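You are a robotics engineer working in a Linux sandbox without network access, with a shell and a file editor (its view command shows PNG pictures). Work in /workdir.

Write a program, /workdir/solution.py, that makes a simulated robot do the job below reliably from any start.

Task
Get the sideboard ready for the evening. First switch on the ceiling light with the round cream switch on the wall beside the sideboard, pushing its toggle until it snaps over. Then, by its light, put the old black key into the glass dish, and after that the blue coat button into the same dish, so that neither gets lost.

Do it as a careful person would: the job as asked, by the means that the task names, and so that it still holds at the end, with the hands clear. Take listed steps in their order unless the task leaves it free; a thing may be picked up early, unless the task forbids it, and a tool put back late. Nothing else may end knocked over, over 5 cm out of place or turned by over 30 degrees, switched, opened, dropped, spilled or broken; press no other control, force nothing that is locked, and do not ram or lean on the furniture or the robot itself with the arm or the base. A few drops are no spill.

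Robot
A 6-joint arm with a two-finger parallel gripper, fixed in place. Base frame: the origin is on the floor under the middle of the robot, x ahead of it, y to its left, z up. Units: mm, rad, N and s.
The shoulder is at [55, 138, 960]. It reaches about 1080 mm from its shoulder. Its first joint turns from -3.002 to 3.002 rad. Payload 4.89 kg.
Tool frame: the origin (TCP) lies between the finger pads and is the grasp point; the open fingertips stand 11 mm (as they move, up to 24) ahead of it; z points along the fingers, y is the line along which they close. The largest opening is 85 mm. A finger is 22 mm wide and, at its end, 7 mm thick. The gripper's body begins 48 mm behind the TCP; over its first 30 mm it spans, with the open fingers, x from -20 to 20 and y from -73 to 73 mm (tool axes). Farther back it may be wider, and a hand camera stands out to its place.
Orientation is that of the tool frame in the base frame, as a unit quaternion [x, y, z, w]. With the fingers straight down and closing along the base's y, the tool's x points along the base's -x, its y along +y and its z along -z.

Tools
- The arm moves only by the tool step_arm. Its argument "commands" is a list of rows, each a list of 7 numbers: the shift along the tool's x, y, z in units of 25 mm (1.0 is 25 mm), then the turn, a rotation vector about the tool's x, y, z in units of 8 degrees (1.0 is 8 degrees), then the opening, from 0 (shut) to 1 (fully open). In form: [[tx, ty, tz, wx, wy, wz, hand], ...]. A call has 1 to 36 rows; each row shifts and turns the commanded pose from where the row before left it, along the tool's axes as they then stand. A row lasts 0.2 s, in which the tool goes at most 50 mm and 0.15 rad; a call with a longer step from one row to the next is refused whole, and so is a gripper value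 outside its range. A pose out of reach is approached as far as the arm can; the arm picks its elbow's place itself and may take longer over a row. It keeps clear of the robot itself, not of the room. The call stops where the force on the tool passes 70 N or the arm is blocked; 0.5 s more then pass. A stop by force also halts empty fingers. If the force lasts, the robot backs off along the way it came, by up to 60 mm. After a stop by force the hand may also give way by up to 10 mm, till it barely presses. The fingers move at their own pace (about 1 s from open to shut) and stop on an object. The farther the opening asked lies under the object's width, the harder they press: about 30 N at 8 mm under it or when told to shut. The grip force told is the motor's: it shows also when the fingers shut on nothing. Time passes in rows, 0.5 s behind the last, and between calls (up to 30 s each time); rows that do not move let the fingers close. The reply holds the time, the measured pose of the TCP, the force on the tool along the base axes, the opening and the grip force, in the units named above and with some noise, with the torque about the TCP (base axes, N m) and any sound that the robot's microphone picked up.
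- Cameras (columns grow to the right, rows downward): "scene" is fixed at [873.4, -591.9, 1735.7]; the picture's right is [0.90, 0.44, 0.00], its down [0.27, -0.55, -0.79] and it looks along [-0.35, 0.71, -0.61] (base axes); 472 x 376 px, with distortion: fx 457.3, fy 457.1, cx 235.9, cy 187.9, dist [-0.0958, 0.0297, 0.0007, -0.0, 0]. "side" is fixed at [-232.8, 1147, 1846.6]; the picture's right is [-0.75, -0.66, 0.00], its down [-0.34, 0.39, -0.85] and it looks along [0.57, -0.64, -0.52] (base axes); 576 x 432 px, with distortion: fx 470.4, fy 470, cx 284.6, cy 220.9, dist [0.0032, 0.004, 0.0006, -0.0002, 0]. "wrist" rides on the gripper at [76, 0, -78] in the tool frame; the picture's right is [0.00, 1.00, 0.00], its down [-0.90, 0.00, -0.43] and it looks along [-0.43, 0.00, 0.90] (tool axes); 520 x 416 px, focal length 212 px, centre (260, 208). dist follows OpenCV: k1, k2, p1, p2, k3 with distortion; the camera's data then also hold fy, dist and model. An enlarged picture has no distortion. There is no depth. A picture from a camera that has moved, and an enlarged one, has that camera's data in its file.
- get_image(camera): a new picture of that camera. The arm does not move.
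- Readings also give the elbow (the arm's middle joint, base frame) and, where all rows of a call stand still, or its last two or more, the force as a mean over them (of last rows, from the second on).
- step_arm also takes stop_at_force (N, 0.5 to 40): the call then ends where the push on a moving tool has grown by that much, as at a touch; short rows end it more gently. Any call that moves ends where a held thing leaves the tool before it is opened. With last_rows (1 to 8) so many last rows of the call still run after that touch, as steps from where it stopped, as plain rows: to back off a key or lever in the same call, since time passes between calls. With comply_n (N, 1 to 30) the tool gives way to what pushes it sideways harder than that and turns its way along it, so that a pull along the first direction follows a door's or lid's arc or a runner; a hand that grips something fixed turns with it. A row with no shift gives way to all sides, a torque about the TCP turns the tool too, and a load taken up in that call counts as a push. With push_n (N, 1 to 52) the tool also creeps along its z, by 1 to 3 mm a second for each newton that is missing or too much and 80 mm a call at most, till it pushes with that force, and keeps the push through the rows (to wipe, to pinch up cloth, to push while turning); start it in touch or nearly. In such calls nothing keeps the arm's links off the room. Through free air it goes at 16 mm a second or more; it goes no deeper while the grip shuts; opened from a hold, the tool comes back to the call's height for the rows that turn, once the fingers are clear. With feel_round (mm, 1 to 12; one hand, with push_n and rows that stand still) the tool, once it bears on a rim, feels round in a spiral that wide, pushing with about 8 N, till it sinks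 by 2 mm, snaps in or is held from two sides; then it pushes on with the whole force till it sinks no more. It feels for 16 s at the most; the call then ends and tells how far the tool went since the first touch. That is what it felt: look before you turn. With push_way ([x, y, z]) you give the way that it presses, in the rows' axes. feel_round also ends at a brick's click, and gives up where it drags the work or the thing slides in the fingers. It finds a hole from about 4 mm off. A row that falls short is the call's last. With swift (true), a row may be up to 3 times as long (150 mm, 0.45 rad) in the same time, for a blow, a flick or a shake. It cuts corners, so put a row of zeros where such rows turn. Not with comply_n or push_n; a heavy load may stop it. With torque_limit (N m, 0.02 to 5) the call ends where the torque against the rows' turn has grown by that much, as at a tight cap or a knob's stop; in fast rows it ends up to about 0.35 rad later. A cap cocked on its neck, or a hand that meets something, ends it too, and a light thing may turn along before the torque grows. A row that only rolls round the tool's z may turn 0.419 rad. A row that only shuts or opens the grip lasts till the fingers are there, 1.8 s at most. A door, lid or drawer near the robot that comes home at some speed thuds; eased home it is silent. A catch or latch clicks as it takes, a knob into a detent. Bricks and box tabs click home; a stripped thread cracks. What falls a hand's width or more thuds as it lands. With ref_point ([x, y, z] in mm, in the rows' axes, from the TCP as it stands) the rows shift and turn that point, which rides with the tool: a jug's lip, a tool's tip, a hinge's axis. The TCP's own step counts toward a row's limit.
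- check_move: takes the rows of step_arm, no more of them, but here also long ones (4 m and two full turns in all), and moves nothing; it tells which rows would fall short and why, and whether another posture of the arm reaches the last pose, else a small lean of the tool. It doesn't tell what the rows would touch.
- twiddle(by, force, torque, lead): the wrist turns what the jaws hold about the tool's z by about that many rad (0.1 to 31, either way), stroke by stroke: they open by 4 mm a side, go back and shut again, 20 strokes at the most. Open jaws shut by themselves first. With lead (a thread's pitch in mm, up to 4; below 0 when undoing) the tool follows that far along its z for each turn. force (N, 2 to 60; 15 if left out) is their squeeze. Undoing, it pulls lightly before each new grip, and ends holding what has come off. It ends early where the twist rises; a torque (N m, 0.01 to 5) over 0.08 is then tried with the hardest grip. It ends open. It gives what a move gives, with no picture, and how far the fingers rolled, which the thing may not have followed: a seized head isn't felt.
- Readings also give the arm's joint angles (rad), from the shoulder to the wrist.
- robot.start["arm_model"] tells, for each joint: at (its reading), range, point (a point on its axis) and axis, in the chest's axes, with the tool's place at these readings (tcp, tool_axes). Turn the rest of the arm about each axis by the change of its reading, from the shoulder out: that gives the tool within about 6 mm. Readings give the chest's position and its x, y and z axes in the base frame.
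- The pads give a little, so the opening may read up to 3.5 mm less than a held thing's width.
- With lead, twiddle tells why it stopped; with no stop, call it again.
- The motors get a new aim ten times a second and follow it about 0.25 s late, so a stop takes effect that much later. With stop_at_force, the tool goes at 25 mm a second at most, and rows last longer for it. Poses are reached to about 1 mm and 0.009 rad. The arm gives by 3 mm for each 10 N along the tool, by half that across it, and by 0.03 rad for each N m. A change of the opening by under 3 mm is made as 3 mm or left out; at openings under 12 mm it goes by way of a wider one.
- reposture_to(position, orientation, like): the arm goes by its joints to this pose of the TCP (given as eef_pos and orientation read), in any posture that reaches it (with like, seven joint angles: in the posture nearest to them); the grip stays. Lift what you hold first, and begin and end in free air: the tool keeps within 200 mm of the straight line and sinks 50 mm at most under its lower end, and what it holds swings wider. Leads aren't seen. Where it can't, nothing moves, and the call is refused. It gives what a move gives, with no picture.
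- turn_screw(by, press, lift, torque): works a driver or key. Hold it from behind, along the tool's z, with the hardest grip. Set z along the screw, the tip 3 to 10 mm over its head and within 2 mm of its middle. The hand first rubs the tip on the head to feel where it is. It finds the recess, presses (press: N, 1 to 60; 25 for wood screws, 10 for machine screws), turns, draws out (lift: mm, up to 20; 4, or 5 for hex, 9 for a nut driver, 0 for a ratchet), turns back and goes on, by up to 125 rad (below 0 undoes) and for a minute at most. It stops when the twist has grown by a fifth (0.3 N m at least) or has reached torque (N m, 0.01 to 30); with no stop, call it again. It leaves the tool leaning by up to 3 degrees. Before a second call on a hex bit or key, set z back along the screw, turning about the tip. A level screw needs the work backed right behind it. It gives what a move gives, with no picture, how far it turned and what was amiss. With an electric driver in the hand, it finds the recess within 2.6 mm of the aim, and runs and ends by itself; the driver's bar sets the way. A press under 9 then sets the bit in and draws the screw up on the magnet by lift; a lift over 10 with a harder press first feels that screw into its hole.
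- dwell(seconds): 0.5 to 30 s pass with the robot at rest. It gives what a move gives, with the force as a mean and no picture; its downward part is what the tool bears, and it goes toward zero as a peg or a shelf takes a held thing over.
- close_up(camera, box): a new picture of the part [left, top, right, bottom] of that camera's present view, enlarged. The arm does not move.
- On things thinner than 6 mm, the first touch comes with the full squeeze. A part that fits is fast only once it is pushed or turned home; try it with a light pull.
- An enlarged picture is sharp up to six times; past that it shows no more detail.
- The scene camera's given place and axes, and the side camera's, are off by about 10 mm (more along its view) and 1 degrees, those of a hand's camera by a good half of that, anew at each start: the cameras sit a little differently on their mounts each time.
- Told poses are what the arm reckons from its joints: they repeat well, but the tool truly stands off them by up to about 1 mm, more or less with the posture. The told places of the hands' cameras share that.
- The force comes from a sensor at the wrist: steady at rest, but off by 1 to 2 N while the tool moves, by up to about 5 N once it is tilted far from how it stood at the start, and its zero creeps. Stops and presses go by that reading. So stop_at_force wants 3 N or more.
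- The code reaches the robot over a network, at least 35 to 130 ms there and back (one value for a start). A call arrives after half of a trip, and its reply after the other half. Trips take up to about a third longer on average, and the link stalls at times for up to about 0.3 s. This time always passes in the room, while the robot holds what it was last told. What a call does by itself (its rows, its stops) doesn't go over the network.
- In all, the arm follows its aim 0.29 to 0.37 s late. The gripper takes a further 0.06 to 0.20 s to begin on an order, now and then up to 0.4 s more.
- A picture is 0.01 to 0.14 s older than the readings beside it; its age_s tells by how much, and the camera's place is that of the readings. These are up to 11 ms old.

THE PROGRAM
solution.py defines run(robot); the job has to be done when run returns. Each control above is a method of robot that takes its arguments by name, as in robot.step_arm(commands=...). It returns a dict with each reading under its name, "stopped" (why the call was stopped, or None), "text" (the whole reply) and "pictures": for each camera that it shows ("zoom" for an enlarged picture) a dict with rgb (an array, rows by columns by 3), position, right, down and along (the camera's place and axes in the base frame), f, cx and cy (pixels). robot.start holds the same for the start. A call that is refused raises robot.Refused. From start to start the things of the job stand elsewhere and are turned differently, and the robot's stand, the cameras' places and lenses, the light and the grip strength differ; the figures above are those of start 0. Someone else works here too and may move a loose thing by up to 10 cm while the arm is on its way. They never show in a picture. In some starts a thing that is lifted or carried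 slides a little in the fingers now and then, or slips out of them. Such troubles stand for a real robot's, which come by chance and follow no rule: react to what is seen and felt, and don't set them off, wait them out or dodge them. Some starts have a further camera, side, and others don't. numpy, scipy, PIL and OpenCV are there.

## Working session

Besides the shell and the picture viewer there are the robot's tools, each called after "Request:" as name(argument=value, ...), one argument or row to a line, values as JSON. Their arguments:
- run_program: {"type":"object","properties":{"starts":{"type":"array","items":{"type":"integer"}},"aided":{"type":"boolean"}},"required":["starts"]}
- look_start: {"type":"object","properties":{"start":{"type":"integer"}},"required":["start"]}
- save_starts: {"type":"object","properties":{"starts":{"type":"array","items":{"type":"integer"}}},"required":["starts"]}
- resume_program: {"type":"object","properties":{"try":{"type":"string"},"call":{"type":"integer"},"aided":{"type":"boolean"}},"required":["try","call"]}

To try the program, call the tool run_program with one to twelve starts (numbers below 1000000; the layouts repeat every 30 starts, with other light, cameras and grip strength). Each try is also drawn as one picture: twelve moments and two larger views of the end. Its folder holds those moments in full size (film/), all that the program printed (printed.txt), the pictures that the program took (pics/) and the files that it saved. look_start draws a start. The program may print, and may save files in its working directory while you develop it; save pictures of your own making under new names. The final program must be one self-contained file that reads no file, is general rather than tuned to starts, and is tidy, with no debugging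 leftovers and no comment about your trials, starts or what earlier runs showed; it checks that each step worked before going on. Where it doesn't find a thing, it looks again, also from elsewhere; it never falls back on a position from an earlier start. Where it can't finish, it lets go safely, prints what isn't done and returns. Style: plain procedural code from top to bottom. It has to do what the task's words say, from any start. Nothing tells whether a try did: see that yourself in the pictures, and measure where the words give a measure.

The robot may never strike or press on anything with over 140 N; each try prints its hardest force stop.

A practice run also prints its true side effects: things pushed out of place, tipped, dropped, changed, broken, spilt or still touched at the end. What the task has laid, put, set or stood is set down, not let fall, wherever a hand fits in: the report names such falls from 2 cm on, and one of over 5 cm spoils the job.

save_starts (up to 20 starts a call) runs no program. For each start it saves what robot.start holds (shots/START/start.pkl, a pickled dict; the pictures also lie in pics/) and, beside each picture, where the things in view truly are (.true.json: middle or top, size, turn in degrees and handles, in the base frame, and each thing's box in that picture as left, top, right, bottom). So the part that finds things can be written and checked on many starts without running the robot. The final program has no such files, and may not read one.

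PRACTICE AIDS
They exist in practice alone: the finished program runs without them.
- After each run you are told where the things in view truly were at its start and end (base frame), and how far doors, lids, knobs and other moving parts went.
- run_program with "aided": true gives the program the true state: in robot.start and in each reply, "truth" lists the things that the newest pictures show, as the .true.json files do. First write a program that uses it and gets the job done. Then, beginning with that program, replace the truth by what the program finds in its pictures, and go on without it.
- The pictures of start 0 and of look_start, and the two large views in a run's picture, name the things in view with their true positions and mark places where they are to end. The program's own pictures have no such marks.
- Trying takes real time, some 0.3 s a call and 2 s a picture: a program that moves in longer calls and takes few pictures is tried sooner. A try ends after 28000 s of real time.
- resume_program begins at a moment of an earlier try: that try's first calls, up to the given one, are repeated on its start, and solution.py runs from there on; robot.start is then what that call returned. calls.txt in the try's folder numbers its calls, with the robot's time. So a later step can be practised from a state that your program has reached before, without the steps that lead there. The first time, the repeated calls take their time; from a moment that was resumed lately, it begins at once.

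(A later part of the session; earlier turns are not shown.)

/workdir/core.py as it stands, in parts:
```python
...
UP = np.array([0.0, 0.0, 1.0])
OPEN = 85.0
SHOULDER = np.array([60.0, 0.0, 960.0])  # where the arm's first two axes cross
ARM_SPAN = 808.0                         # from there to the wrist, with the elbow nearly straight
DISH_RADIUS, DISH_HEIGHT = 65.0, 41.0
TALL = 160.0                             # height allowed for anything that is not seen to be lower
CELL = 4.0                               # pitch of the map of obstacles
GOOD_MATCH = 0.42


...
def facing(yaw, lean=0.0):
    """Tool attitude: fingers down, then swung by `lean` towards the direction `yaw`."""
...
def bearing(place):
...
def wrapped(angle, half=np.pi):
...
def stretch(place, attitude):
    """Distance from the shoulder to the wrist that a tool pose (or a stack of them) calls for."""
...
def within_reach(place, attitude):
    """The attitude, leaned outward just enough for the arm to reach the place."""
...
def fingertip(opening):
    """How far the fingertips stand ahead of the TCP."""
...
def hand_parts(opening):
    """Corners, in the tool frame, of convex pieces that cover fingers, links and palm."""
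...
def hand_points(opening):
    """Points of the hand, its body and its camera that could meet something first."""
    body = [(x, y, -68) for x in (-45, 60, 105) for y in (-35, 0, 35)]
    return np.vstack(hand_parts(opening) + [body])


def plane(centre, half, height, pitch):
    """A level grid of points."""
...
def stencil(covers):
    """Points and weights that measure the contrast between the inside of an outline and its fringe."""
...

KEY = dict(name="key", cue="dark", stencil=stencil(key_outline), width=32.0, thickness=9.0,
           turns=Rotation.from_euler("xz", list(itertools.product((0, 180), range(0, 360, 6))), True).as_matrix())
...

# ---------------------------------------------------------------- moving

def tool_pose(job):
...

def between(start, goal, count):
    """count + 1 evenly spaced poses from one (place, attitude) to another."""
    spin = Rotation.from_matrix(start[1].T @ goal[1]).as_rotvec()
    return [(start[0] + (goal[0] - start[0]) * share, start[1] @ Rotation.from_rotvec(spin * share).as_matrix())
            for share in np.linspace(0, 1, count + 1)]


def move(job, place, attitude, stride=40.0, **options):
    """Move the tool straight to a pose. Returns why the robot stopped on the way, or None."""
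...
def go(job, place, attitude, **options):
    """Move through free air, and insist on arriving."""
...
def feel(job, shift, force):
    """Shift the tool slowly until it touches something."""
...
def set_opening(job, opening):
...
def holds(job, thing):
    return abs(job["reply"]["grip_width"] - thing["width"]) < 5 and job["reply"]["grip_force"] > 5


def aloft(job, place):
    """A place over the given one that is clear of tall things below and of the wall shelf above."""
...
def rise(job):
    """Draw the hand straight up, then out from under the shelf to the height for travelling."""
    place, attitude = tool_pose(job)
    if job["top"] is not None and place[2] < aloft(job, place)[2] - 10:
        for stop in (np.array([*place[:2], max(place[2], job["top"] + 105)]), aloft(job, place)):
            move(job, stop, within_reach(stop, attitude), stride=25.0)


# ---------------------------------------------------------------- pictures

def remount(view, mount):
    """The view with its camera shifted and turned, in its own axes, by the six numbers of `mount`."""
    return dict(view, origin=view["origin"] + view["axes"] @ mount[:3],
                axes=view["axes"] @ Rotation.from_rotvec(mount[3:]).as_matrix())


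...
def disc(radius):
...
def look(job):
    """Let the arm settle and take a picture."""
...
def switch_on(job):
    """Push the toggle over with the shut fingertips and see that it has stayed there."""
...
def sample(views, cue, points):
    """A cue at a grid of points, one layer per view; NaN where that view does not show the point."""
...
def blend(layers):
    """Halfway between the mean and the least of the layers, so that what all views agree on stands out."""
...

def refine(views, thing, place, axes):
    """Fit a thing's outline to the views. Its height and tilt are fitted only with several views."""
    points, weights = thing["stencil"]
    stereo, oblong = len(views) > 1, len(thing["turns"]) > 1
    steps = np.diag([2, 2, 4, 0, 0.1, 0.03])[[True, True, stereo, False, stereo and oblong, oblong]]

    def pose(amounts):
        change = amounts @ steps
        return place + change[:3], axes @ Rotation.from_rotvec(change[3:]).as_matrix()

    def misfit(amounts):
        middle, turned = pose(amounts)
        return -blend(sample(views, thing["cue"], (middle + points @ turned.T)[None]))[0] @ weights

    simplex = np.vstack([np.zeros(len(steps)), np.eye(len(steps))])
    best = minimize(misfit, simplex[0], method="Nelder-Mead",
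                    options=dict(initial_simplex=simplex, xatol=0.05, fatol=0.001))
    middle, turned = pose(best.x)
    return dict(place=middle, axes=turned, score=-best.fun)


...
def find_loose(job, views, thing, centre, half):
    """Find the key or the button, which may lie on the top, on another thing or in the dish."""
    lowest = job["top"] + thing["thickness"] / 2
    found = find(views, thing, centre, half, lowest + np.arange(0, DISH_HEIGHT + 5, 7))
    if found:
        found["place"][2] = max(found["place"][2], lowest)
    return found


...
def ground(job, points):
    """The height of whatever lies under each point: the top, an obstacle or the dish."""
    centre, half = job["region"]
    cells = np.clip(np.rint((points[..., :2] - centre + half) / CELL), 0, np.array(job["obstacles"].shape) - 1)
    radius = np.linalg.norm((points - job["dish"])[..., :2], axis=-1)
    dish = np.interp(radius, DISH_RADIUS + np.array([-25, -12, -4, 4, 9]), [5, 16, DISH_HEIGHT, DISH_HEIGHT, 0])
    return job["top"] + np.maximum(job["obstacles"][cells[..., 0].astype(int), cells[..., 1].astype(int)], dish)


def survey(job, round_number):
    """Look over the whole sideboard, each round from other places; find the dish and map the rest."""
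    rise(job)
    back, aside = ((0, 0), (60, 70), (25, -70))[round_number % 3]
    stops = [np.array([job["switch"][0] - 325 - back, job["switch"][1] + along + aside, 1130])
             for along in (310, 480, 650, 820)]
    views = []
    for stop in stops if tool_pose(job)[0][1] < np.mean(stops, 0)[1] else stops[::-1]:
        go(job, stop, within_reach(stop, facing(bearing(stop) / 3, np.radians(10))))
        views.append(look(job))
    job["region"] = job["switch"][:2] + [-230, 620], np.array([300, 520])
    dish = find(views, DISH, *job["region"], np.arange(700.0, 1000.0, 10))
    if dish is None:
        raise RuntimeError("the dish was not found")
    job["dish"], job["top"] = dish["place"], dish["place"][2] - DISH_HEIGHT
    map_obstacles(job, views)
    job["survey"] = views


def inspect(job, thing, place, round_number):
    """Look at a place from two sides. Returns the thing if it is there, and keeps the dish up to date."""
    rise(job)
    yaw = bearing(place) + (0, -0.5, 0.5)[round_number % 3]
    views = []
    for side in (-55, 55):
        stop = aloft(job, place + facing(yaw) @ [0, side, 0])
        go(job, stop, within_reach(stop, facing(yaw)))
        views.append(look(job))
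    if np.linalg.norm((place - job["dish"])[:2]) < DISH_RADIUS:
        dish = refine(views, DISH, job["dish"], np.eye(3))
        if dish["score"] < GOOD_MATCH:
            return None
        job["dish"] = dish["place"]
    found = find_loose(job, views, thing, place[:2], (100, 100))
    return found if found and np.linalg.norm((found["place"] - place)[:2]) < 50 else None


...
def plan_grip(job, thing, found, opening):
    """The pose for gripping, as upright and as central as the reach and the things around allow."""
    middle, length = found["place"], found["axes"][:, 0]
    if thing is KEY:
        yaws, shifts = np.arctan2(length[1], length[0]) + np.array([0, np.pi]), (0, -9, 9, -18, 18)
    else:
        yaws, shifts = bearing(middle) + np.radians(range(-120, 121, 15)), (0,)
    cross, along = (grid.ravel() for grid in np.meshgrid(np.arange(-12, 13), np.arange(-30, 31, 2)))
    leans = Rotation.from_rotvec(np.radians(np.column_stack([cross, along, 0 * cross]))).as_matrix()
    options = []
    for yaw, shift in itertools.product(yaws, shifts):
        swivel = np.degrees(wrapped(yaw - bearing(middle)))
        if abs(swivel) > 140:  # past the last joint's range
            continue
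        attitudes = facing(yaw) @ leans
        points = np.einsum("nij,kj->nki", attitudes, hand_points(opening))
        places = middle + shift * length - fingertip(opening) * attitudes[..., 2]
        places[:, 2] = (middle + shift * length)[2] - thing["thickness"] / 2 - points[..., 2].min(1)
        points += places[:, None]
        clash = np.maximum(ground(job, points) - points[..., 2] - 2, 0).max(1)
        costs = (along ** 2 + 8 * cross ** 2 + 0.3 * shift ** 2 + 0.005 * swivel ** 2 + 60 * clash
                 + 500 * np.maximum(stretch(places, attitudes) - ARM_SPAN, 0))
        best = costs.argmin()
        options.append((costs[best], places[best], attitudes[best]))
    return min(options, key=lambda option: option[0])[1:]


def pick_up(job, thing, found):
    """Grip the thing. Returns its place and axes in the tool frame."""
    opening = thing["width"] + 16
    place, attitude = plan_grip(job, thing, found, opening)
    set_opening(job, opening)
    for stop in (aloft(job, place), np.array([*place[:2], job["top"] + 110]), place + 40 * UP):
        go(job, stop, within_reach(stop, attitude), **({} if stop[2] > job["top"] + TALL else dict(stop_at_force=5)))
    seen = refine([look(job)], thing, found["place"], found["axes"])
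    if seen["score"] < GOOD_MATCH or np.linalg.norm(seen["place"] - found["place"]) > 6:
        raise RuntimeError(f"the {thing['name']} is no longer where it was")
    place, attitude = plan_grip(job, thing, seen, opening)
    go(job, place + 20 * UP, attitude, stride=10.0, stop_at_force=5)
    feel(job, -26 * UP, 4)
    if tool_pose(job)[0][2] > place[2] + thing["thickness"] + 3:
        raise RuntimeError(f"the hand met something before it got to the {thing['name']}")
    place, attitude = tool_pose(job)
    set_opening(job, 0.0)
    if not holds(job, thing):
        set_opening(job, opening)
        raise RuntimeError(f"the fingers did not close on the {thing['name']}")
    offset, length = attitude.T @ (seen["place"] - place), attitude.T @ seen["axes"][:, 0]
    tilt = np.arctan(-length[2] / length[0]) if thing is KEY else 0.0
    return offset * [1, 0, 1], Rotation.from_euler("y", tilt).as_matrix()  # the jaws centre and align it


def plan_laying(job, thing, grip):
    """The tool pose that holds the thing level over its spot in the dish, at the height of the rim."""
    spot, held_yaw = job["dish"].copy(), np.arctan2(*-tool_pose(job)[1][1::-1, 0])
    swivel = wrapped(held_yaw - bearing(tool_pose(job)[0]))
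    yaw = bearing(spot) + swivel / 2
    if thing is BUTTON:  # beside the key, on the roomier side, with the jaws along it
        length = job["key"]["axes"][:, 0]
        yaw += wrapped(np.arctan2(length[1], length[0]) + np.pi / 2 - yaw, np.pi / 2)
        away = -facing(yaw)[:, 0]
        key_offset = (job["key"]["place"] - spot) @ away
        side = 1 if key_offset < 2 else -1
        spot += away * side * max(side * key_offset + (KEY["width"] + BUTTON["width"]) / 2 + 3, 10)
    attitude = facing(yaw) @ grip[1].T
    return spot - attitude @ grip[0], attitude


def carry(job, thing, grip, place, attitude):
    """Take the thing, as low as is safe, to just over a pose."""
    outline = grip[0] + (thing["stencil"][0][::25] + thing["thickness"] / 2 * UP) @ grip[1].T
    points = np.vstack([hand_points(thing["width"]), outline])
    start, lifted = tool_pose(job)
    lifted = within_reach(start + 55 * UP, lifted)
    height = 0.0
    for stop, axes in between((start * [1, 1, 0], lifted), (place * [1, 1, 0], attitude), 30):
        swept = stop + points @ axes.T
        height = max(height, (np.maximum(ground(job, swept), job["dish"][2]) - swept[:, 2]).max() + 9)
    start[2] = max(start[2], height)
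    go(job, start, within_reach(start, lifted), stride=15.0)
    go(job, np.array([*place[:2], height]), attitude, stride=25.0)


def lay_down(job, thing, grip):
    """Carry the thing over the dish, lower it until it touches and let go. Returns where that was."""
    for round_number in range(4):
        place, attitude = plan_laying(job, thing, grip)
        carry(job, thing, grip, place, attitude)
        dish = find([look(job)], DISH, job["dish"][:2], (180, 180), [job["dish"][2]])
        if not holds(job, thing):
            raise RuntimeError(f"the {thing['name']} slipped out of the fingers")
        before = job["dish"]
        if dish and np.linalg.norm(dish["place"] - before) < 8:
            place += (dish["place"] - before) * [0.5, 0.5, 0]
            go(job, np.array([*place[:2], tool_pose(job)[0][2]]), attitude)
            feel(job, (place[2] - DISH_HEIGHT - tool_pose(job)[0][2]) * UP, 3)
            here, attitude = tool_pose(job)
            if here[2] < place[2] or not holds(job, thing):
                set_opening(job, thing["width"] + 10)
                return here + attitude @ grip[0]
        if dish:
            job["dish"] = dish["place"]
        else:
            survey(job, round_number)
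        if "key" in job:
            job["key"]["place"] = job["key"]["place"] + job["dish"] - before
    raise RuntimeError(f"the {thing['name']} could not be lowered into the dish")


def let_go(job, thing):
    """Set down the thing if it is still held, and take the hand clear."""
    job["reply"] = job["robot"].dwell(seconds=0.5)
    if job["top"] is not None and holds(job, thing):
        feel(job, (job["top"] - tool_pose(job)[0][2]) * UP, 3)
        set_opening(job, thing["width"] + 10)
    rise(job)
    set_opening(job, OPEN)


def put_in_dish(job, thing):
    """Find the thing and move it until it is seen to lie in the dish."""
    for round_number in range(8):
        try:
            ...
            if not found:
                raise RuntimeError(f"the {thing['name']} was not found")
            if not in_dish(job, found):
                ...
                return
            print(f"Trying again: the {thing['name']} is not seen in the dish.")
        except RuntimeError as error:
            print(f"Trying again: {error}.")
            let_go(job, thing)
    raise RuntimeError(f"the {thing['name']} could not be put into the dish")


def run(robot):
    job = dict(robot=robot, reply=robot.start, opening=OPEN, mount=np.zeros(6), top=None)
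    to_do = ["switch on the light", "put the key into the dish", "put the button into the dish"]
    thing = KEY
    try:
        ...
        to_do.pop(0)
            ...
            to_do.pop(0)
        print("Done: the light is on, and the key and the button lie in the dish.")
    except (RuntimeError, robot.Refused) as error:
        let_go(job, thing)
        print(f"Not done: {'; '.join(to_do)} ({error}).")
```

```bash
cd /workdir && cat > edit1.py <<'E'
s=open('core_v2.py').read()
def rep(a,b):
    global s
    assert s.count(a)==1,(s.count(a),a)
    s=s.replace(a,b)
rep('''CELL = 4.0                               # pitch of the map of obstacles
GOOD_MATCH = 0.42
''','''CELL = 4.0                               # pitch of the maps of the sideboard's top
ALL_ROUND = np.radians(range(0, 360, 15))
''')
rep('''    body = [(x, y, -68) for x in (-45, 60, 105) for y in (-35, 0, 35)]
    return np.vstack(hand_parts(opening) + [body])
''','''    parts = hand_parts(opening)
    flanks = [(part[:4] + part[4:8]) / 2 for part in parts]
    body = [(x, y, -68) for x in range(-45, 106, 30) for y in (-35, 0, 35)]
    return np.vstack(parts + flanks + [body])
''')
a=s.index('KEY = dict('); b=s.index('# ---------------------------------------------------------------- moving')
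s=s[:a]+'''def on_edge(points, weights):
    """The key's stencil with the bow and the bit standing upright."""
    upright = (weights > 0) & ((points[:, 0] < -22) | (points[:, 1] > 3.4))
    return np.where(upright[:, None], points[:, [0, 2, 1]], points), weights


# match: least score that counts as seen; pinch: opening asked for in a grip; spine: places along the thing
# where it can be taken; play: how far from the dish's middle it may come to lie.
KEY = dict(name="key", cue="dark", stencil=stencil(key_outline), match=0.42, width=32.0, thickness=9.0,
           pinch=0.0, spine=(0, -9, 9, -18, 18, -35, 35), play=25.0,
           turns=Rotation.from_euler("xz", list(itertools.product((0, 180), range(0, 360, 6))), True).as_matrix())
KEY_ON_EDGE = dict(KEY, stencil=on_edge(*KEY["stencil"]), match=0.44, thickness=32.0)
BUTTON = dict(name="button", cue="navy", stencil=stencil(lambda x, y: np.hypot(x, y) < 14), match=0.55, width=28.0,
              thickness=5.0, pinch=24.0, spine=(0,), play=48.0, turns=[np.eye(3)])
DISH = dict(name="dish", cue="pale", stencil=stencil(lambda x, y: np.hypot(x, y) < DISH_RADIUS), match=0.42,
            turns=[np.eye(3)])


'''+s[b:]
rep('''    return abs(job["reply"]["grip_width"] - thing["width"]) < 5 and job["reply"]["grip_force"] > 5
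''','''    return 4 < job["reply"]["grip_width"] < thing["width"] + 5 and job["reply"]["grip_force"] > 5
''')
rep('''            move(job, stop, within_reach(stop, attitude), stride=25.0)

''','''            move(job, stop, within_reach(stop, attitude), stride=25.0)


def come_down(job, place, attitude):
    """Travel to over a place, then sink to it, ready to stop at a touch."""
    go(job, aloft(job, place), within_reach(aloft(job, place), attitude))
    for stop in (np.array([*place[:2], max(place[2], job["top"] + 110)]), place):
        go(job, stop, within_reach(stop, attitude), stop_at_force=5)

''')
a=s.index('def refine(')
s=s[:a]+open('tail.txt').read()
open('core.py','w').write(s)
E
cat > tail.txt <<'E'
def refine(views, shape, place, axes):
    """Fit a shape to the views, or return None. Its height and tilt are fitted only with several views."""
    points, weights = shape["stencil"]
    stereo, oblong = len(views) > 1, len(shape["turns"]) > 1
    steps = np.diag([2, 2, 4, 0, 0.1, 0.03])[[True, True, stereo, False, stereo and oblong, oblong]]

    def pose(amounts):
        change = amounts @ steps
        return place + change[:3], axes @ Rotation.from_rotvec(change[3:]).as_matrix()

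    def misfit(amounts):
        middle, turned = pose(amounts)
        return -blend(sample(views, shape["cue"], (middle + points @ turned.T)[None]))[0] @ weights

    simplex = np.vstack([np.zeros(len(steps)), np.eye(len(steps))])
    best = minimize(misfit, simplex[0], method="Nelder-Mead",
                    options=dict(initial_simplex=simplex, xatol=0.05, fatol=0.001))
    middle, turned = pose(best.x)
    return dict(shape=shape, place=middle, axes=turned, score=-best.fun) if -best.fun > shape["match"] else None


def best_of(fits):
    return max(filter(None, fits), key=lambda fit: fit["score"], default=None)


def find(views, shape, centre, half, heights):
    """Search a rectangle at several heights for a shape. Returns its fit, or None."""
    points, weights = shape["stencil"]
    size = 2 * np.ceil(np.linalg.norm(points, axis=1).max() / 2) + 1
    bins = np.arange(-size, size + 1, 2)
    kernels = [np.histogram2d(*(points @ axes.T)[:, :2].T, bins, weights=weights)[0] for axes in shape["turns"]]
    starts = []
    for height in heights:
        grid = plane(centre, half, height, 2.0)
        picture = blend(sample(views, shape["cue"], grid))
        scores = np.array([cv2.filter2D(picture, -1, kernel, borderType=cv2.BORDER_CONSTANT) for kernel in kernels])
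        which, row, column = np.unravel_index(scores.argmax(), scores.shape)
        starts.append((scores.max(), grid[row, column], shape["turns"][which]))
    starts.sort(key=lambda start: -start[0])
    return best_of(refine(views, shape, place, axes) for _, place, axes in starts[:4])


def find_loose(job, views, thing, centre, half):
    """Find the key or the button, which may lie on the top, on another thing or in the dish."""
    low, high = np.clip([centre - half, centre + half], *job["board"])
    for shape in (KEY, KEY_ON_EDGE) if thing is KEY else (thing,):
        lowest = job["top"] + shape["thickness"] / 2
        found = find(views, shape, (low + high) / 2, (high - low) / 2 + 1, lowest + np.arange(0, DISH_HEIGHT + 5, 7))
        if found:
            found["place"][2] = max(found["place"][2], lowest)
            return found
    return None


def underside(found):
    return found["place"] - found["shape"]["thickness"] / 2 * UP


def from_dish(job, points):
    """How far points lie from the dish's middle, seen from above."""
    return np.linalg.norm((points - job["dish"])[..., :2], axis=-1)


def in_dish(job, found):
    return from_dish(job, found["place"]) < found["shape"]["play"] and underside(found)[2] < job["dish"][2] - 8


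def depth_within(mask):
    return CELL * cv2.distanceTransform(mask.astype(np.uint8), cv2.DIST_L2, 5)


def map_top(job, views):
    """Map the top: its corners, the heights of what else stands on it, and how much room each place has."""
    grid = plane(*job["region"], job["top"], CELL)
    layers = sample(views, "pale", grid)
    wood = cv2.morphologyEx((np.fmax.reduce(layers) < 0.5).astype(np.uint8), cv2.MORPH_OPEN, disc(1))
    outline = max(cv2.findContours(wood, cv2.RETR_EXTERNAL, cv2.CHAIN_APPROX_NONE)[0], key=cv2.contourArea)
    board = cv2.fillConvexPoly(np.zeros_like(wood), cv2.boxPoints(cv2.minAreaRect(outline)).astype(np.int32), 1)
    board = cv2.erode(board, disc(3)) > 0
    job["board"] = grid[board].min(0)[:2], grid[board].max(0)[:2]
    board &= from_dish(job, grid) > DISH_RADIUS + 3
    covered = (board & (np.fmin.reduce(layers) > 0.5)).astype(np.uint8)
    count, labels = cv2.connectedComponents(cv2.morphologyEx(cv2.morphologyEx(covered, cv2.MORPH_OPEN, disc(4)),
                                                             cv2.MORPH_CLOSE, disc(4)))
    job["heights"] = np.zeros(wood.shape)
    for label in range(1, count):
        footprint = labels == label
        for height in np.arange(8, TALL + 1, 4):  # up to where, a little higher, wood shows through the footprint
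            if np.mean(np.fmin.reduce(sample(views, "pale", grid[footprint][None] + (height + 8) * UP)) < 0.5) > 0.2:
                break
        job["heights"] = np.maximum(job["heights"], height - 8 * np.maximum(depth_within(~footprint) - CELL, 0))
    free = board & (labels == 0)
    too_far = np.maximum(np.linalg.norm((grid - SHOULDER)[..., :2], axis=2) - ARM_SPAN - 70, 0)
    job["room"] = np.minimum(depth_within(free), 100) - depth_within(~free) - too_far / 2


def on_map(job, name, points):
    centre, half = job["region"]
    cells = np.clip(np.rint((points[..., :2] - centre + half) / CELL), 0, np.array(job[name].shape) - 1).astype(int)
    return job[name][cells[..., 0], cells[..., 1]]


def ground(job, points):
    """The height of whatever lies under each point: the top, an obstacle or the dish."""
    dish = np.interp(from_dish(job, points) - DISH_RADIUS, [-29, -12, -7, 4, 8], [5, 22, DISH_HEIGHT, DISH_HEIGHT, 0])
    return job["top"] + np.maximum(on_map(job, "heights", points), dish)


def survey(job, round_number):
    """Look over the whole sideboard, each round from other places; find the dish and map the rest."""
    rise(job)
    back, aside = ((0, 0), (60, 70), (25, -70))[round_number % 3]
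    stops = [np.array([job["switch"][0] - 325 - back, job["switch"][1] + along + aside, 1130])
             for along in (310, 480, 650, 820)]
    views = []
    for stop in stops if tool_pose(job)[0][1] < np.mean(stops, 0)[1] else stops[::-1]:
        go(job, stop, within_reach(stop, facing(bearing(stop) / 3, np.radians(10))))
        views.append(look(job))
    job["region"] = job["switch"][:2] + [-230, 620], np.array([300, 520])
    dish = find(views, DISH, *job["region"], np.arange(700.0, 1000.0, 10))
    if dish is None:
        raise RuntimeError("the dish was not found")
    job["dish"], job["top"] = dish["place"], dish["place"][2] - DISH_HEIGHT
    map_top(job, views)
    job["survey"] = views


def inspect(job, thing, place, round_number):
    """Look at a place from two sides. Returns the thing if it is there, and keeps the dish up to date."""
    rise(job)
    yaw = bearing(place) + (0, -0.5, 0.5)[round_number % 3]
    views = []
    for side in (-55, 55):
        stop = aloft(job, place + facing(yaw) @ [0, side, 0])
        go(job, stop, within_reach(stop, facing(yaw)))
        views.append(look(job))
    job["last views"] = views
    if from_dish(job, place) < DISH_RADIUS:
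        dish = refine(views, DISH, job["dish"], np.eye(3))
        if dish is None:
            return None
        job["dish"] = dish["place"]
    found = find_loose(job, views, thing, place[:2], 100)
    return found if found and np.linalg.norm((found["place"] - place)[:2]) < 50 else None


def search_round_dish(job, thing):
    """Take the camera round the dish, to see the ring of the top that it hides from farther off."""
    middle, yaw = job["dish"] + 40 * UP, bearing(job["dish"])
    come_down(job, middle, facing(yaw))
    views = []
    for swivel in np.radians(range(-150, 151, 60)):
        go(job, middle + facing(yaw + swivel) @ [50, 0, 0], facing(yaw + swivel))
        views.append(look(job))
    go(job, middle, facing(yaw))
    rise(job)
    return best_of(find_loose(job, [views[n - 1], views[n]], thing, middle[:2], 160) for n in range(len(views)))


def locate(job, thing, round_number):
    if round_number or "survey" not in job:
        survey(job, round_number)
    found = find_loose(job, job["survey"], thing, *job["region"])
    found = found and inspect(job, thing, found["place"], round_number)
    if not found and round_number:
        found = search_round_dish(job, thing)
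    if not found:
        raise RuntimeError(f"the {thing['name']} was not found")
    return found


# ---------------------------------------------------------------- picking up and laying down

def plan_pose(job, tips, yaws, opening, sideways):
    """The most upright pose that sets the fingertips down on one of `tips`, the first for choice.

    The hand may lean by `sideways` degrees towards a jaw. None if no pose is in reach and clear of things.
    """
    cross, along = (grid.ravel() for grid in np.meshgrid(np.arange(-sideways, sideways + 1), np.arange(-30, 31, 2)))
    leans = Rotation.from_rotvec(np.radians(np.column_stack([cross, along, 0 * cross]))).as_matrix()
    least, pose = np.inf, None
    for yaw, tip in itertools.product(yaws, tips):
        swivel = np.degrees(wrapped(yaw - bearing(tip)))
        attitudes = facing(yaw) @ leans
        points = np.einsum("nij,kj->nki", attitudes, hand_points(opening))
        places = tip - fingertip(opening) * attitudes[..., 2]
        places[:, 2] = tip[2] - points[..., 2].min(1)
        points += places[:, None]
        clash = np.maximum(ground(job, points) - points[..., 2] - 2, 0).max(1)
        beyond = np.maximum(stretch(places, attitudes) - ARM_SPAN, 0)
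        costs = (along ** 2 + 8 * cross ** 2 + 0.3 * np.sum((tip - tips[0]) ** 2) + 0.005 * swivel ** 2
                 + 60 * clash + 500 * beyond)
        costs[(clash > 5) | (beyond > 4) | (abs(swivel) > 130)] = np.inf  # 130: within the last joint's range
        if costs.min() < least:
            least, pose = costs.min(), (places[costs.argmin()], attitudes[costs.argmin()])
    return pose


def plan_grip(job, thing, found):
    length = found["axes"][:, 0]
    tips = underside(found) + np.outer(thing["spine"][:5], length)
    if thing is KEY:
        return plan_pose(job, tips, np.arctan2(length[1], length[0]) + np.array([0, np.pi]), thing["width"] + 16, 8)
    return plan_pose(job, tips, bearing(tips[0]) + ALL_ROUND, thing["width"] + 16, 0)


def draw_clear(job, thing, found):
    """Press the shut fingertips lightly on the thing and slide it to where the jaws have room."""
    spine = underside(found) + found["shape"]["thickness"] * UP + np.outer(thing["spine"], found["axes"][:, 0])
    if from_dish(job, spine[0]) < DISH_RADIUS - 15:
        handle, outward, shift = spine[0], np.zeros(3), (job["dish"] - spine[0]) * [1, 1, 0]
    else:
        handle = spine[on_map(job, "room", spine).argmax()]
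        outward = (handle - job["dish"]) * [1, 1, 0] * max((DISH_RADIUS + 24) / from_dish(job, handle) - 1, 0)
        shift = max((facing(yaw) @ [65, 0, 0] for yaw in ALL_ROUND),
                    key=lambda way: sum(on_map(job, "room", spine + share * way).min() for share in (0.3, 0.6, 1)))
    pose = plan_pose(job, [handle + outward + 12 * UP], bearing(handle) + ALL_ROUND, 0.0, 8)
    if pose is None:
        raise RuntimeError(f"the fingertips cannot get to the {thing['name']}")
    set_opening(job, 0.0)
    come_down(job, *pose)
    if np.linalg.norm(outward) > 8:  # in under the dish's flare, as far as is needed
        feel(job, -outward * (1 - 6 / np.linalg.norm(outward)), 8)
    feel(job, -30 * UP, 3)
    place, attitude = tool_pose(job)
    move(job, place + shift, attitude, stride=4.0, push_n=4)


def pick_up(job, thing, found):
    """Grip the thing and lift it a little. Returns the place of its underside and its axes in the tool frame."""
    place, attitude = plan_grip(job, thing, found)
    set_opening(job, thing["width"] + 16)
    come_down(job, place + 40 * UP, attitude)
    for press in (0.0, 3.5, 3.5, 3.5, 3.5):  # pressed onto the top, the jaws are less apt to ride up a bevel
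        found = refine([look(job)], found["shape"], found["place"], found["axes"])
        pose = found and plan_grip(job, thing, found)
        if not pose or np.linalg.norm(pose[0] - place) > 15:
            raise RuntimeError(f"the {thing['name']} is no longer where it was")
        place, attitude = pose
        go(job, place + 20 * UP, attitude, stride=10.0, stop_at_force=5)
        feel(job, -26 * UP, 4)
        touch, attitude = tool_pose(job)
        if touch[2] > place[2] + thing["thickness"] + 3:
            raise RuntimeError(f"the hand met something before it got to the {thing['name']}")
        if press:
            move(job, touch - press * UP, attitude)
        set_opening(job, thing["pinch"])
        if holds(job, thing):
            move(job, touch + 10 * UP, attitude)
        if holds(job, thing):
            offset, length = attitude.T @ (underside(found) - touch), attitude.T @ found["axes"][:, 0]
            tilt = np.arctan(-length[2] / length[0]) if thing is KEY else 0.0
            return offset * [1, 0, 1], Rotation.from_euler("y", tilt).as_matrix()  # the jaws centre and align it
        set_opening(job, thing["width"] + 16)
        go(job, place + 40 * UP, within_reach(place + 40 * UP, attitude))
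    raise RuntimeError(f"the fingers did not keep hold of the {thing['name']}")


def plan_laying(job, thing, grip):
    """The tool pose that holds the thing level over its spot in the dish, at the height of the rim."""
    spot, held_yaw = job["dish"].copy(), np.arctan2(*-tool_pose(job)[1][1::-1, 0])
    swivel = wrapped(held_yaw - bearing(tool_pose(job)[0]))
    yaw = bearing(spot) + swivel / 2
    if thing is BUTTON:  # beside the key, on the roomier side, with the jaws along it
        length = job["key"]["axes"][:, 0]
        yaw += wrapped(np.arctan2(length[1], length[0]) + np.pi / 2 - yaw, np.pi / 2)
        away = -facing(yaw)[:, 0]
        key_offset = job["key"]["offset"] @ away
        side = 1 if key_offset < 2 else -1
        spot += away * side * max(side * key_offset + (KEY["width"] + BUTTON["width"]) / 2 + 3, 10)
    attitude = facing(yaw) @ grip[1].T
    return spot - attitude @ grip[0], attitude


def carry(job, thing, grip, place, attitude):
    """Take the thing, as low as is safe, to just over a pose."""
    points = np.vstack([hand_points(thing["width"]), grip[0] + thing["stencil"][0][::25] @ grip[1].T])
    start, lifted = tool_pose(job)
    lifted = within_reach(start + 55 * UP, lifted)
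    height = 0.0
    for stop, axes in between((start * [1, 1, 0], lifted), (place * [1, 1, 0], attitude), 30):
        swept = stop + points @ axes.T
        height = max(height, (np.maximum(ground(job, swept), job["dish"][2]) - swept[:, 2]).max() + 17)
    start[2] = max(start[2], height)
    go(job, start, within_reach(start, lifted), stride=15.0)
    go(job, np.array([*place[:2], height]), attitude, stride=25.0)


def slide_in_jaws(job, view, grip):
    """How far the held key is seen to have slid from where it was gripped."""
    place, attitude = tool_pose(job)
    middle = place + attitude @ grip[0] + KEY["thickness"] / 2 * UP
    seen = find([view], KEY, middle[:2], (90, 90), [middle[2]])
    return seen["place"] - middle if seen and 6 < np.linalg.norm(seen["place"] - middle) < 35 else np.zeros(3)


def lay_down(job, thing, grip):
    """Carry the thing over the dish, lower it until it touches and let go. Returns where that was."""
    for round_number in range(4):
        place, attitude = plan_laying(job, thing, grip)
        carry(job, thing, grip, place, attitude)
        view = look(job)
        if not holds(job, thing):
            raise RuntimeError(f"the {thing['name']} slipped out of the fingers")
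        dish = find([view], DISH, job["dish"][:2], (180, 180), [job["dish"][2]])
        if dish is None:
            survey(job, round_number)
            continue
        error, job["dish"] = dish["place"] - job["dish"], dish["place"]
        if np.linalg.norm(error) < 8:
            place += error / 2 - (slide_in_jaws(job, view, grip) if thing is KEY else 0)
            go(job, np.array([*place[:2], tool_pose(job)[0][2]]), attitude)
            feel(job, (place[2] - DISH_HEIGHT - 5 - tool_pose(job)[0][2]) * UP, 3)
            here, attitude = tool_pose(job)
            if here[2] < place[2] - 4 or not holds(job, thing):
                set_opening(job, thing["width"] + 10)
                return here + attitude @ grip[0]
    raise RuntimeError(f"the {thing['name']} could not be lowered into the dish")


def let_go(job, thing):
    """Set down the thing if it is still held, and take the hand clear."""
    job["reply"] = job["robot"].dwell(seconds=0.5)
    if job["top"] is not None and holds(job, thing):
        feel(job, (job["top"] - tool_pose(job)[0][2]) * UP, 3)
        set_opening(job, thing["width"] + 10)
    rise(job)
    set_opening(job, OPEN)


def put_in_dish(job, thing):
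    """Find the thing and move it until it is seen to lie in the dish."""
    failed_at = np.full(3, np.inf)  # where the last grip came to nothing
    for round_number in range(12):
        try:
            found = locate(job, thing, round_number)
            if not in_dish(job, found):
                if np.linalg.norm(found["place"] - failed_at) < 15 or not plan_grip(job, thing, found):
                    failed_at = np.full(3, np.inf)
                    draw_clear(job, thing, found)
                    raise RuntimeError(f"the {thing['name']} had to be drawn clear first")
                failed_at = found["place"]
                grip = pick_up(job, thing, found)
                failed_at = np.full(3, np.inf)
                spot = lay_down(job, thing, grip)
                let_go(job, thing)
                found = inspect(job, thing, spot, round_number)
            if not (found and in_dish(job, found)):
                raise RuntimeError(f"the {thing['name']} is not seen in the dish")
            job[thing["name"]] = dict(found, offset=found["place"] - job["dish"])
            return
        except RuntimeError as error:
            print(f"Trying again: {error}.")
            let_go(job, thing)
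    raise RuntimeError(f"the {thing['name']} could not be put into the dish")


def run(robot):
    job = dict(robot=robot, reply=robot.start, opening=OPEN, mount=np.zeros(6), top=None)
    to_do = ["switch on the light", "put the key into the dish", "put the button into the dish",
             "see that the key is still in the dish"]
    thing = KEY
    try:
        switch_on(job)
        to_do.pop(0)
        for thing in (KEY, BUTTON):
            put_in_dish(job, thing)
            to_do.pop(0)
        thing = KEY
        key = find_loose(job, job["last views"], KEY, job["dish"][:2], 100)
        if not (key and in_dish(job, key)):
            put_in_dish(job, KEY)
        print("Done: the light is on, and the key and the button lie in the dish.")
    except (RuntimeError, robot.Refused) as error:
        let_go(job, thing)
        print(f"Not done: {'; '.join(to_do)} ({error}).")
E
python edit1.py && python -c "import core" && wc -l core.py && python - <<'E'
s=open('harness.txt').read()
s=s.replace("_wrap('plan_grip',lambda a,r:_p('GRIP',r[0]","_wrap('plan_pose',lambda a,r:_p('GRIP none') if r is None else _p('GRIP',r[0]")
s=s.replace("_wrap('map_obstacles'","_wrap('map_top'").replace("a[0]['obstacles']","a[0]['heights']")
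s=s.replace("_LOG[-1].update(obstacles=","_p('BOARD',*a[0]['board']),_LOG[-1].update(room=a[0]['room'].astype(np.float32),obstacles=")
s=s.replace("_p('FIND',th['name'],len(a[0]),'none'","_p('FIND',th['name'],th.get('thickness'),len(a[0]),'none'").replace("_p('FIND',th['name'],len(a[0]),round","_p('FIND',th['name'],th.get('thickness'),len(a[0]),round")
s=s.replace("_run=run\n","_wrap('slide_in_jaws',lambda a,r:_p('SLIDE',r))\n_run=run\n")
open('harness.txt','w').write(s)
E
cat core.py harness.txt provoke.txt > solution.py; python -c "import solution"
```

```text
788 core.py
```

```bash
cd /workdir && python - <<'E'
s=open('core.py').read()
def rep(a,b):
    global s
    assert s.count(a)==1,(s.count(a),a)
    s=s.replace(a,b)
rep('''def between(start, goal, count):''','''def heading(job):
    """The yaw, as `facing` takes it, that the hand now has."""
    tool_x = tool_pose(job)[1][:, 0]
    return np.arctan2(-tool_x[1], -tool_x[0])


def between(start, goal, count):''')
rep('''        swivel = np.degrees(wrapped(yaw - bearing(tip)))
        attitudes''','''        swivel, turn = np.degrees(wrapped(yaw - np.array([bearing(tip), heading(job)])))
        if abs(swivel) > 130 or abs(turn) > 165:  # the last joint would run out of range
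            continue
        attitudes''')
rep("+ 0.005 * swivel ** 2\n","+ 0.005 * turn ** 2\n")
rep("costs[(clash > 5) | (beyond > 4) | (abs(swivel) > 130)] = np.inf  # 130: within the last joint's range","costs[(clash > 5) | (beyond > 4)] = np.inf")
rep('''    spot, held_yaw = job["dish"].copy(), np.arctan2(*-tool_pose(job)[1][1::-1, 0])
    swivel = wrapped(held_yaw - bearing(tool_pose(job)[0]))
    yaw = bearing(spot) + swivel / 2
''','''    spot = job["dish"].copy()
    yaw = bearing(spot) + wrapped(heading(job) - bearing(tool_pose(job)[0])) / 2
''')
rep('''        found = refine([look(job)], found["shape"], found["place"], found["axes"])
        pose = found and plan_grip(job, thing, found)
        if not pose or np.linalg.norm(pose[0] - place) > 15:
            raise RuntimeError(f"the {thing['name']} is no longer where it was")
        place, attitude = pose
''','''        before, found = found, refine([look(job)], found["shape"], found["place"], found["axes"])
        pose = found and np.linalg.norm(found["place"] - before["place"]) < 12 and plan_grip(job, thing, found)
        if not pose:
            raise RuntimeError(f"the {thing['name']} is no longer where it was")
        place, attitude = pose
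''')
open('core.py','w').write(s)
E
cat core.py harness.txt provoke.txt > solution.py; python -c "import solution"
```

```text
(no output)
```

Request:
run_program(
  starts=[20,21,23,24,27,28],
  aided=true,
)

```text
start 20: the program ran to its end; ended at 288 s after 199 calls; force stops 0; side effects: coat button was let fall 4 cm into its place; picture: runs/028_start20/film.png
truly, at the start (base frame, mm): kitchen light switch middle [834.0, -200.0, 1257.0], turned to 0.0 degrees (shut 0.0, open 48.0); old key middle [414.0, 628.0, 854.0], turned -83.0 degrees; glass dish middle [591.0, 263.0, 870.0], turned -119.0 degrees; coat button middle [632.0, 124.0, 852.0], turned -53.0 degrees
truly, at the end (base frame, mm): kitchen light switch middle [834.0, -200.0, 1243.0], turned to 48.0 degrees (shut 0.0, open 48.0); old key middle [594.0, 277.0, 879.0], turned -87.0 degrees; glass dish middle [591.0, 263.0, 870.0], turned -119.0 degrees; coat button middle [587.0, 230.0, 868.0], turned -98.0 degrees; book middle [634.0, 480.0, 858.0], turned -20.0 degrees; Bouchons drawer middle [770.0, 305.0, 1341.0], slid to 0.0 (shut 0.0, open 107.0); Graines drawer middle [770.0, 155.0, 1341.0], slid to 0.0 (shut 0.0, open 107.0); Timbres drawer middle [770.0, 455.0, 1341.0], slid to 0.0 (shut 0.0, open 107.0)
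truly, parts that move: kitchen light switch turns from 0 (shut) to 48 (open) degrees: 0 at the start, 0 to 48 on the way, 48 at the end; Graines drawer slides from 0 (shut) to 107 (open) mm: 0 at the start, 0 to 0 on the way, 0 at the end; Bouchons drawer slides from 0 (shut) to 107 (open) mm: 0 at the start, 0 to 0 on the way, 0 at the end; Timbres drawer slides from 0 (shut) to 107 (open) mm: 0 at the start, 0 to 0 on the way, 0 at the end; Boutons drawer slides from 0 (shut) to 107 (open) mm: 0 at the start, 0 to 0 on the way, 0 at the end
Trying again: the key is no longer where it was.
Trying again: provoked key 136.
Trying again: provoked key 46.
Trying again: provoked button 48.
Done: the light is on, and the key and the button lie in the dish.

start 21: the program ran to its end; ended at 266 s after 190 calls; force stops 0; side effects: coat button was let fall 4 cm into its place; picture: runs/028_start21/film.png
truly, at the start (base frame, mm): kitchen light switch middle [784.0, -100.0, 1257.0], turned to 0.0 degrees (shut 0.0, open 48.0); old key middle [463.0, 813.0, 854.0], turned -121.0 degrees; glass dish middle [520.0, 388.0, 870.0], turned -90.0 degrees; coat button middle [504.0, 266.0, 852.0], turned -171.0 degrees; Graines drawer middle [720.0, 255.0, 1341.0], slid to 0.0 (shut 0.0, open 107.0)
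truly, at the end (base frame, mm): kitchen light switch middle [784.0, -100.0, 1243.0], turned to 48.0 degrees (shut 0.0, open 48.0); old key middle [528.0, 398.0, 878.0], turned -123.0 degrees; glass dish middle [520.0, 388.0, 870.0], turned -90.0 degrees; coat button middle [503.0, 356.0, 869.0], turned 127.0 degrees; book middle [555.0, 548.0, 858.0], turned -20.0 degrees; right sideboard drawer middle [528.0, 332.0, 721.0], slid to 0.0 (shut 0.0, open 274.0); Bouchons drawer middle [720.0, 405.0, 1341.0], slid to 0.0 (shut 0.0, open 107.0); Timbres drawer middle [720.0, 555.0, 1341.0], slid to 0.0 (shut 0.0, open 107.0); Graines drawer middle [720.0, 255.0, 1341.0], slid to 0.0 (shut 0.0, open 107.0); left sideboard drawer middle [528.0, 708.0, 721.0], slid to 0.0 (shut 0.0, open 274.0)
truly, parts that move: kitchen light switch turns from 0 (shut) to 48 (open) degrees: 0 at the start, 0 to 48 on the way, 48 at the end; Graines drawer slides from 0 (shut) to 107 (open) mm: 0 at the start, 0 to 0 on the way, 0 at the end; Bouchons drawer slides from 0 (shut) to 107 (open) mm: 0 at the start, 0 to 0 on the way, 0 at the end; right sideboard drawer slides from 0 (shut) to 274 (open) mm: 0 at the start, 0 to 0 on the way, 0 at the end; Timbres drawer slides from 0 (shut) to 107 (open) mm: 0 at the start, 0 to 0 on the way, 0 at the end; Boutons drawer slides from 0 (shut) to 107 (open) mm: 0 at the start, 0 to 0 on the way, 0 at the end; left sideboard drawer slides from 0 (shut) to 274 (open) mm: 0 at the start, 0 to 0 on the way, 0 at the end
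Trying again: provoked key 234.
Trying again: the key had to be drawn clear first.
Trying again: provoked key 21.
Trying again: provoked button 41.
Done: the light is on, and the key and the button lie in the dish.

start 23: the program ran to its end; ended at 257 s after 189 calls; force stops 0; side effects: coat button was let fall 3 cm into its place; picture: runs/028_start23/film.png
truly, at the start (base frame, mm): kitchen light switch middle [884.0, -200.0, 1257.0], turned to 0.0 degrees (shut 0.0, open 48.0); old key middle [556.0, 732.0, 854.0], turned -155.0 degrees; glass dish middle [620.0, 290.0, 870.0], turned -90.0 degrees; coat button middle [642.0, 178.0, 852.0], turned 70.0 degrees
truly, at the end (base frame, mm): kitchen light switch middle [884.0, -200.0, 1243.0], turned to 48.0 degrees (shut 0.0, open 48.0); old key middle [620.0, 291.0, 876.0], turned -155.0 degrees; glass dish middle [620.0, 290.0, 870.0], turned -90.0 degrees; coat button middle [602.0, 294.0, 883.0], turned 149.0 degrees; book middle [655.0, 450.0, 858.0], turned -20.0 degrees; right sideboard drawer middle [629.0, 232.0, 721.0], slid to 0.0 (shut 0.0, open 274.0); Bouchons drawer middle [820.0, 305.0, 1341.0], slid to 0.0 (shut 0.0, open 107.0); Timbres drawer middle [820.0, 455.0, 1341.0], slid to 0.0 (shut 0.0, open 107.0); left sideboard drawer middle [628.0, 608.0, 721.0], slid to 0.0 (shut 0.0, open 274.0); Graines drawer middle [820.0, 155.0, 1341.0], slid to 0.0 (shut 0.0, open 107.0); enamel jug middle [700.0, 750.0, 920.0], turned -180.0 degrees
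truly, parts that move: kitchen light switch turns from 0 (shut) to 48 (open) degrees: 0 at the start, 0 to 48 on the way, 48 at the end; Graines drawer slides from 0 (shut) to 107 (open) mm: 0 at the start, 0 to 0 on the way, 0 at the end; Bouchons drawer slides from 0 (shut) to 107 (open) mm: 0 at the start, 0 to 0 on the way, 0 at the end; right sideboard drawer slides from 0 (shut) to 274 (open) mm: 0 at the start, 0 to 0 on the way, 0 at the end; Timbres drawer slides from 0 (shut) to 107 (open) mm: 0 at the start, 0 to 0 on the way, 0 at the end; Boutons drawer slides from 0 (shut) to 107 (open) mm: 0 at the start, 0 to 0 on the way, 0 at the end; left sideboard drawer slides from 0 (shut) to 274 (open) mm: 0 at the start, 0 to 0 on the way, 0 at the end
Trying again: provoked key 216.
Trying again: provoked key 98.
Trying again: provoked button 25.
Done: the light is on, and the key and the button lie in the dish.

start 24: the program ran to its end; ended at 296 s after 214 calls; force stops 0; side effects: none; picture: runs/028_start24/film.png
truly, at the start (base frame, mm): kitchen light switch middle [834.0, -200.0, 1257.0], turned to 0.0 degrees (shut 0.0, open 48.0); old key middle [466.0, 731.0, 854.0], turned 70.0 degrees; glass dish middle [570.0, 356.0, 870.0], turned -90.0 degrees; coat button middle [595.0, 157.0, 852.0], turned 58.0 degrees
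truly, at the end (base frame, mm): kitchen light switch middle [834.0, -200.0, 1243.0], turned to 48.0 degrees (shut 0.0, open 48.0); old key middle [570.0, 356.0, 877.0], turned 44.0 degrees; glass dish middle [571.0, 356.0, 870.0], turned -89.0 degrees; coat button middle [588.0, 339.0, 857.0], turned -7.0 degrees; book middle [605.0, 516.0, 858.0], turned -20.0 degrees; right sideboard drawer middle [579.0, 232.0, 721.0], slid to 0.0 (shut 0.0, open 274.0); Timbres drawer middle [770.0, 455.0, 1341.0], slid to 0.0 (shut 0.0, open 107.0); Bouchons drawer middle [770.0, 305.0, 1341.0], slid to 0.0 (shut 0.0, open 107.0); left sideboard drawer middle [578.0, 608.0, 721.0], slid to 0.0 (shut 0.0, open 274.0); enamel jug middle [650.0, 750.0, 920.0], turned -180.0 degrees; Boutons drawer middle [770.0, 605.0, 1341.0], slid to 0.0 (shut 0.0, open 107.0); Graines drawer middle [770.0, 155.0, 1341.0], slid to 0.0 (shut 0.0, open 107.0)
truly, parts that move: kitchen light switch turns from 0 (shut) to 48 (open) degrees: 0 at the start, 0 to 48 on the way, 48 at the end; Graines drawer slides from 0 (shut) to 107 (open) mm: 0 at the start, 0 to 0 on the way, 0 at the end; Bouchons drawer slides from 0 (shut) to 107 (open) mm: 0 at the start, 0 to 0 on the way, 0 at the end; right sideboard drawer slides from 0 (shut) to 274 (open) mm: 0 at the start, 0 to 0 on the way, 0 at the end; Timbres drawer slides from 0 (shut) to 107 (open) mm: 0 at the start, 0 to 0 on the way, 0 at the end; Boutons drawer slides from 0 (shut) to 107 (open) mm: 0 at the start, 0 to 0 on the way, 0 at the end; left sideboard drawer slides from 0 (shut) to 274 (open) mm: 0 at the start, 0 to 0 on the way, 0 at the end
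Trying again: provoked key 262.
Trying again: stopped in row 4: the held thing left the tool; the commanded pose is now th
Trying again: provoked button 57.
Done: the light is on, and the key and the button lie in the dish.

start 27: the program ran to its end; ended at 364 s after 235 calls; force stops 0; side effects: coat button was let fall 3 cm into its place; picture: runs/028_start27/film.png
truly, at the start (base frame, mm): kitchen light switch middle [784.0, -150.0, 1257.0], turned to 0.0 degrees (shut 0.0, open 48.0); old key middle [388.0, 752.0, 854.0], turned -156.0 degrees; glass dish middle [545.0, 319.0, 870.0], turned -111.0 degrees; coat button middle [512.0, 172.0, 852.0], turned -99.0 degrees; Graines drawer middle [720.0, 205.0, 1341.0], slid to 0.0 (shut 0.0, open 107.0); Bouchons drawer middle [720.0, 355.0, 1341.0], slid to 0.0 (shut 0.0, open 107.0); clay pot middle [740.0, 230.0, 1457.0], turned -90.0 degrees
truly, at the end (base frame, mm): kitchen light switch middle [784.0, -150.0, 1243.0], turned to 48.0 degrees (shut 0.0, open 48.0); old key middle [545.0, 320.0, 877.0], turned -157.0 degrees; glass dish middle [545.0, 319.0, 870.0], turned -111.0 degrees; coat button middle [549.0, 296.0, 857.0], turned 169.0 degrees; book middle [521.0, 532.0, 858.0], turned -21.0 degrees; Bouchons drawer middle [720.0, 355.0, 1341.0], slid to 0.0 (shut 0.0, open 107.0); Graines drawer middle [720.0, 205.0, 1341.0], slid to 0.0 (shut 0.0, open 107.0); Timbres drawer middle [720.0, 505.0, 1341.0], slid to 0.0 (shut 0.0, open 107.0)
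truly, parts that move: kitchen light switch turns from 0 (shut) to 48 (open) degrees: 0 at the start, 0 to 48 on the way, 48 at the end; Graines drawer slides from 0 (shut) to 107 (open) mm: 0 at the start, 0 to 0 on the way, 0 at the end; Bouchons drawer slides from 0 (shut) to 107 (open) mm: 0 at the start, 0 to 0 on the way, 0 at the end; Timbres drawer slides from 0 (shut) to 107 (open) mm: 0 at the start, 0 to 0 on the way, 0 at the end; Boutons drawer slides from 0 (shut) to 107 (open) mm: 0 at the start, 0 to 0 on the way, 0 at the end
Trying again: provoked key 236.
Trying again: provoked key 70.
Trying again: the key had to be drawn clear first.
Trying again: provoked button 81.
Done: the light is on, and the key and the button lie in the dish.

start 28: the program ran to its end; ended at 266 s after 189 calls; force stops 0; side effects: old key was let fall 3 cm into its place; picture: runs/028_start28/film.png
truly, at the start (base frame, mm): kitchen light switch middle [784.0, -200.0, 1257.0], turned to 0.0 degrees (shut 0.0, open 48.0); old key middle [383.0, 644.0, 854.0], turned 133.0 degrees; glass dish middle [528.0, 263.0, 870.0], turned 25.0 degrees; coat button middle [479.0, 123.0, 852.0], turned 45.0 degrees; Bouchons drawer middle [720.0, 305.0, 1341.0], slid to 0.0 (shut 0.0, open 107.0); Graines drawer middle [720.0, 155.0, 1341.0], slid to 0.0 (shut 0.0, open 107.0)
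truly, at the end (base frame, mm): kitchen light switch middle [784.0, -200.0, 1243.0], turned to 48.0 degrees (shut 0.0, open 48.0); old key middle [528.0, 275.0, 878.0], turned 93.0 degrees; glass dish middle [528.0, 263.0, 870.0], turned 25.0 degrees; coat button middle [554.0, 262.0, 857.0], turned 156.0 degrees; book middle [615.0, 480.0, 858.0], turned -20.0 degrees; Bouchons drawer middle [720.0, 305.0, 1341.0], slid to 0.0 (shut 0.0, open 107.0); Timbres drawer middle [720.0, 455.0, 1341.0], slid to 0.0 (shut 0.0, open 107.0); Graines drawer middle [720.0, 155.0, 1341.0], slid to 0.0 (shut 0.0, open 107.0)
truly, parts that move: kitchen light switch turns from 0 (shut) to 48 (open) degrees: 0 at the start, 0 to 48 on the way, 48 at the end; Bouchons drawer slides from 0 (shut) to 107 (open) mm: 0 at the start, 0 to 0 on the way, 0 at the end; Graines drawer slides from 0 (shut) to 107 (open) mm: 0 at the start, 0 to 0 on the way, 0 at the end; Timbres drawer slides from 0 (shut) to 107 (open) mm: 0 at the start, 0 to 0 on the way, 0 at the end; Boutons drawer slides from 0 (shut) to 107 (open) mm: 0 at the start, 0 to 0 on the way, 0 at the end
Trying again: provoked key 246.
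Trying again: provoked key 30.
Trying again: provoked button 77.
Done: the light is on, and the key and the button lie in the dish.
```

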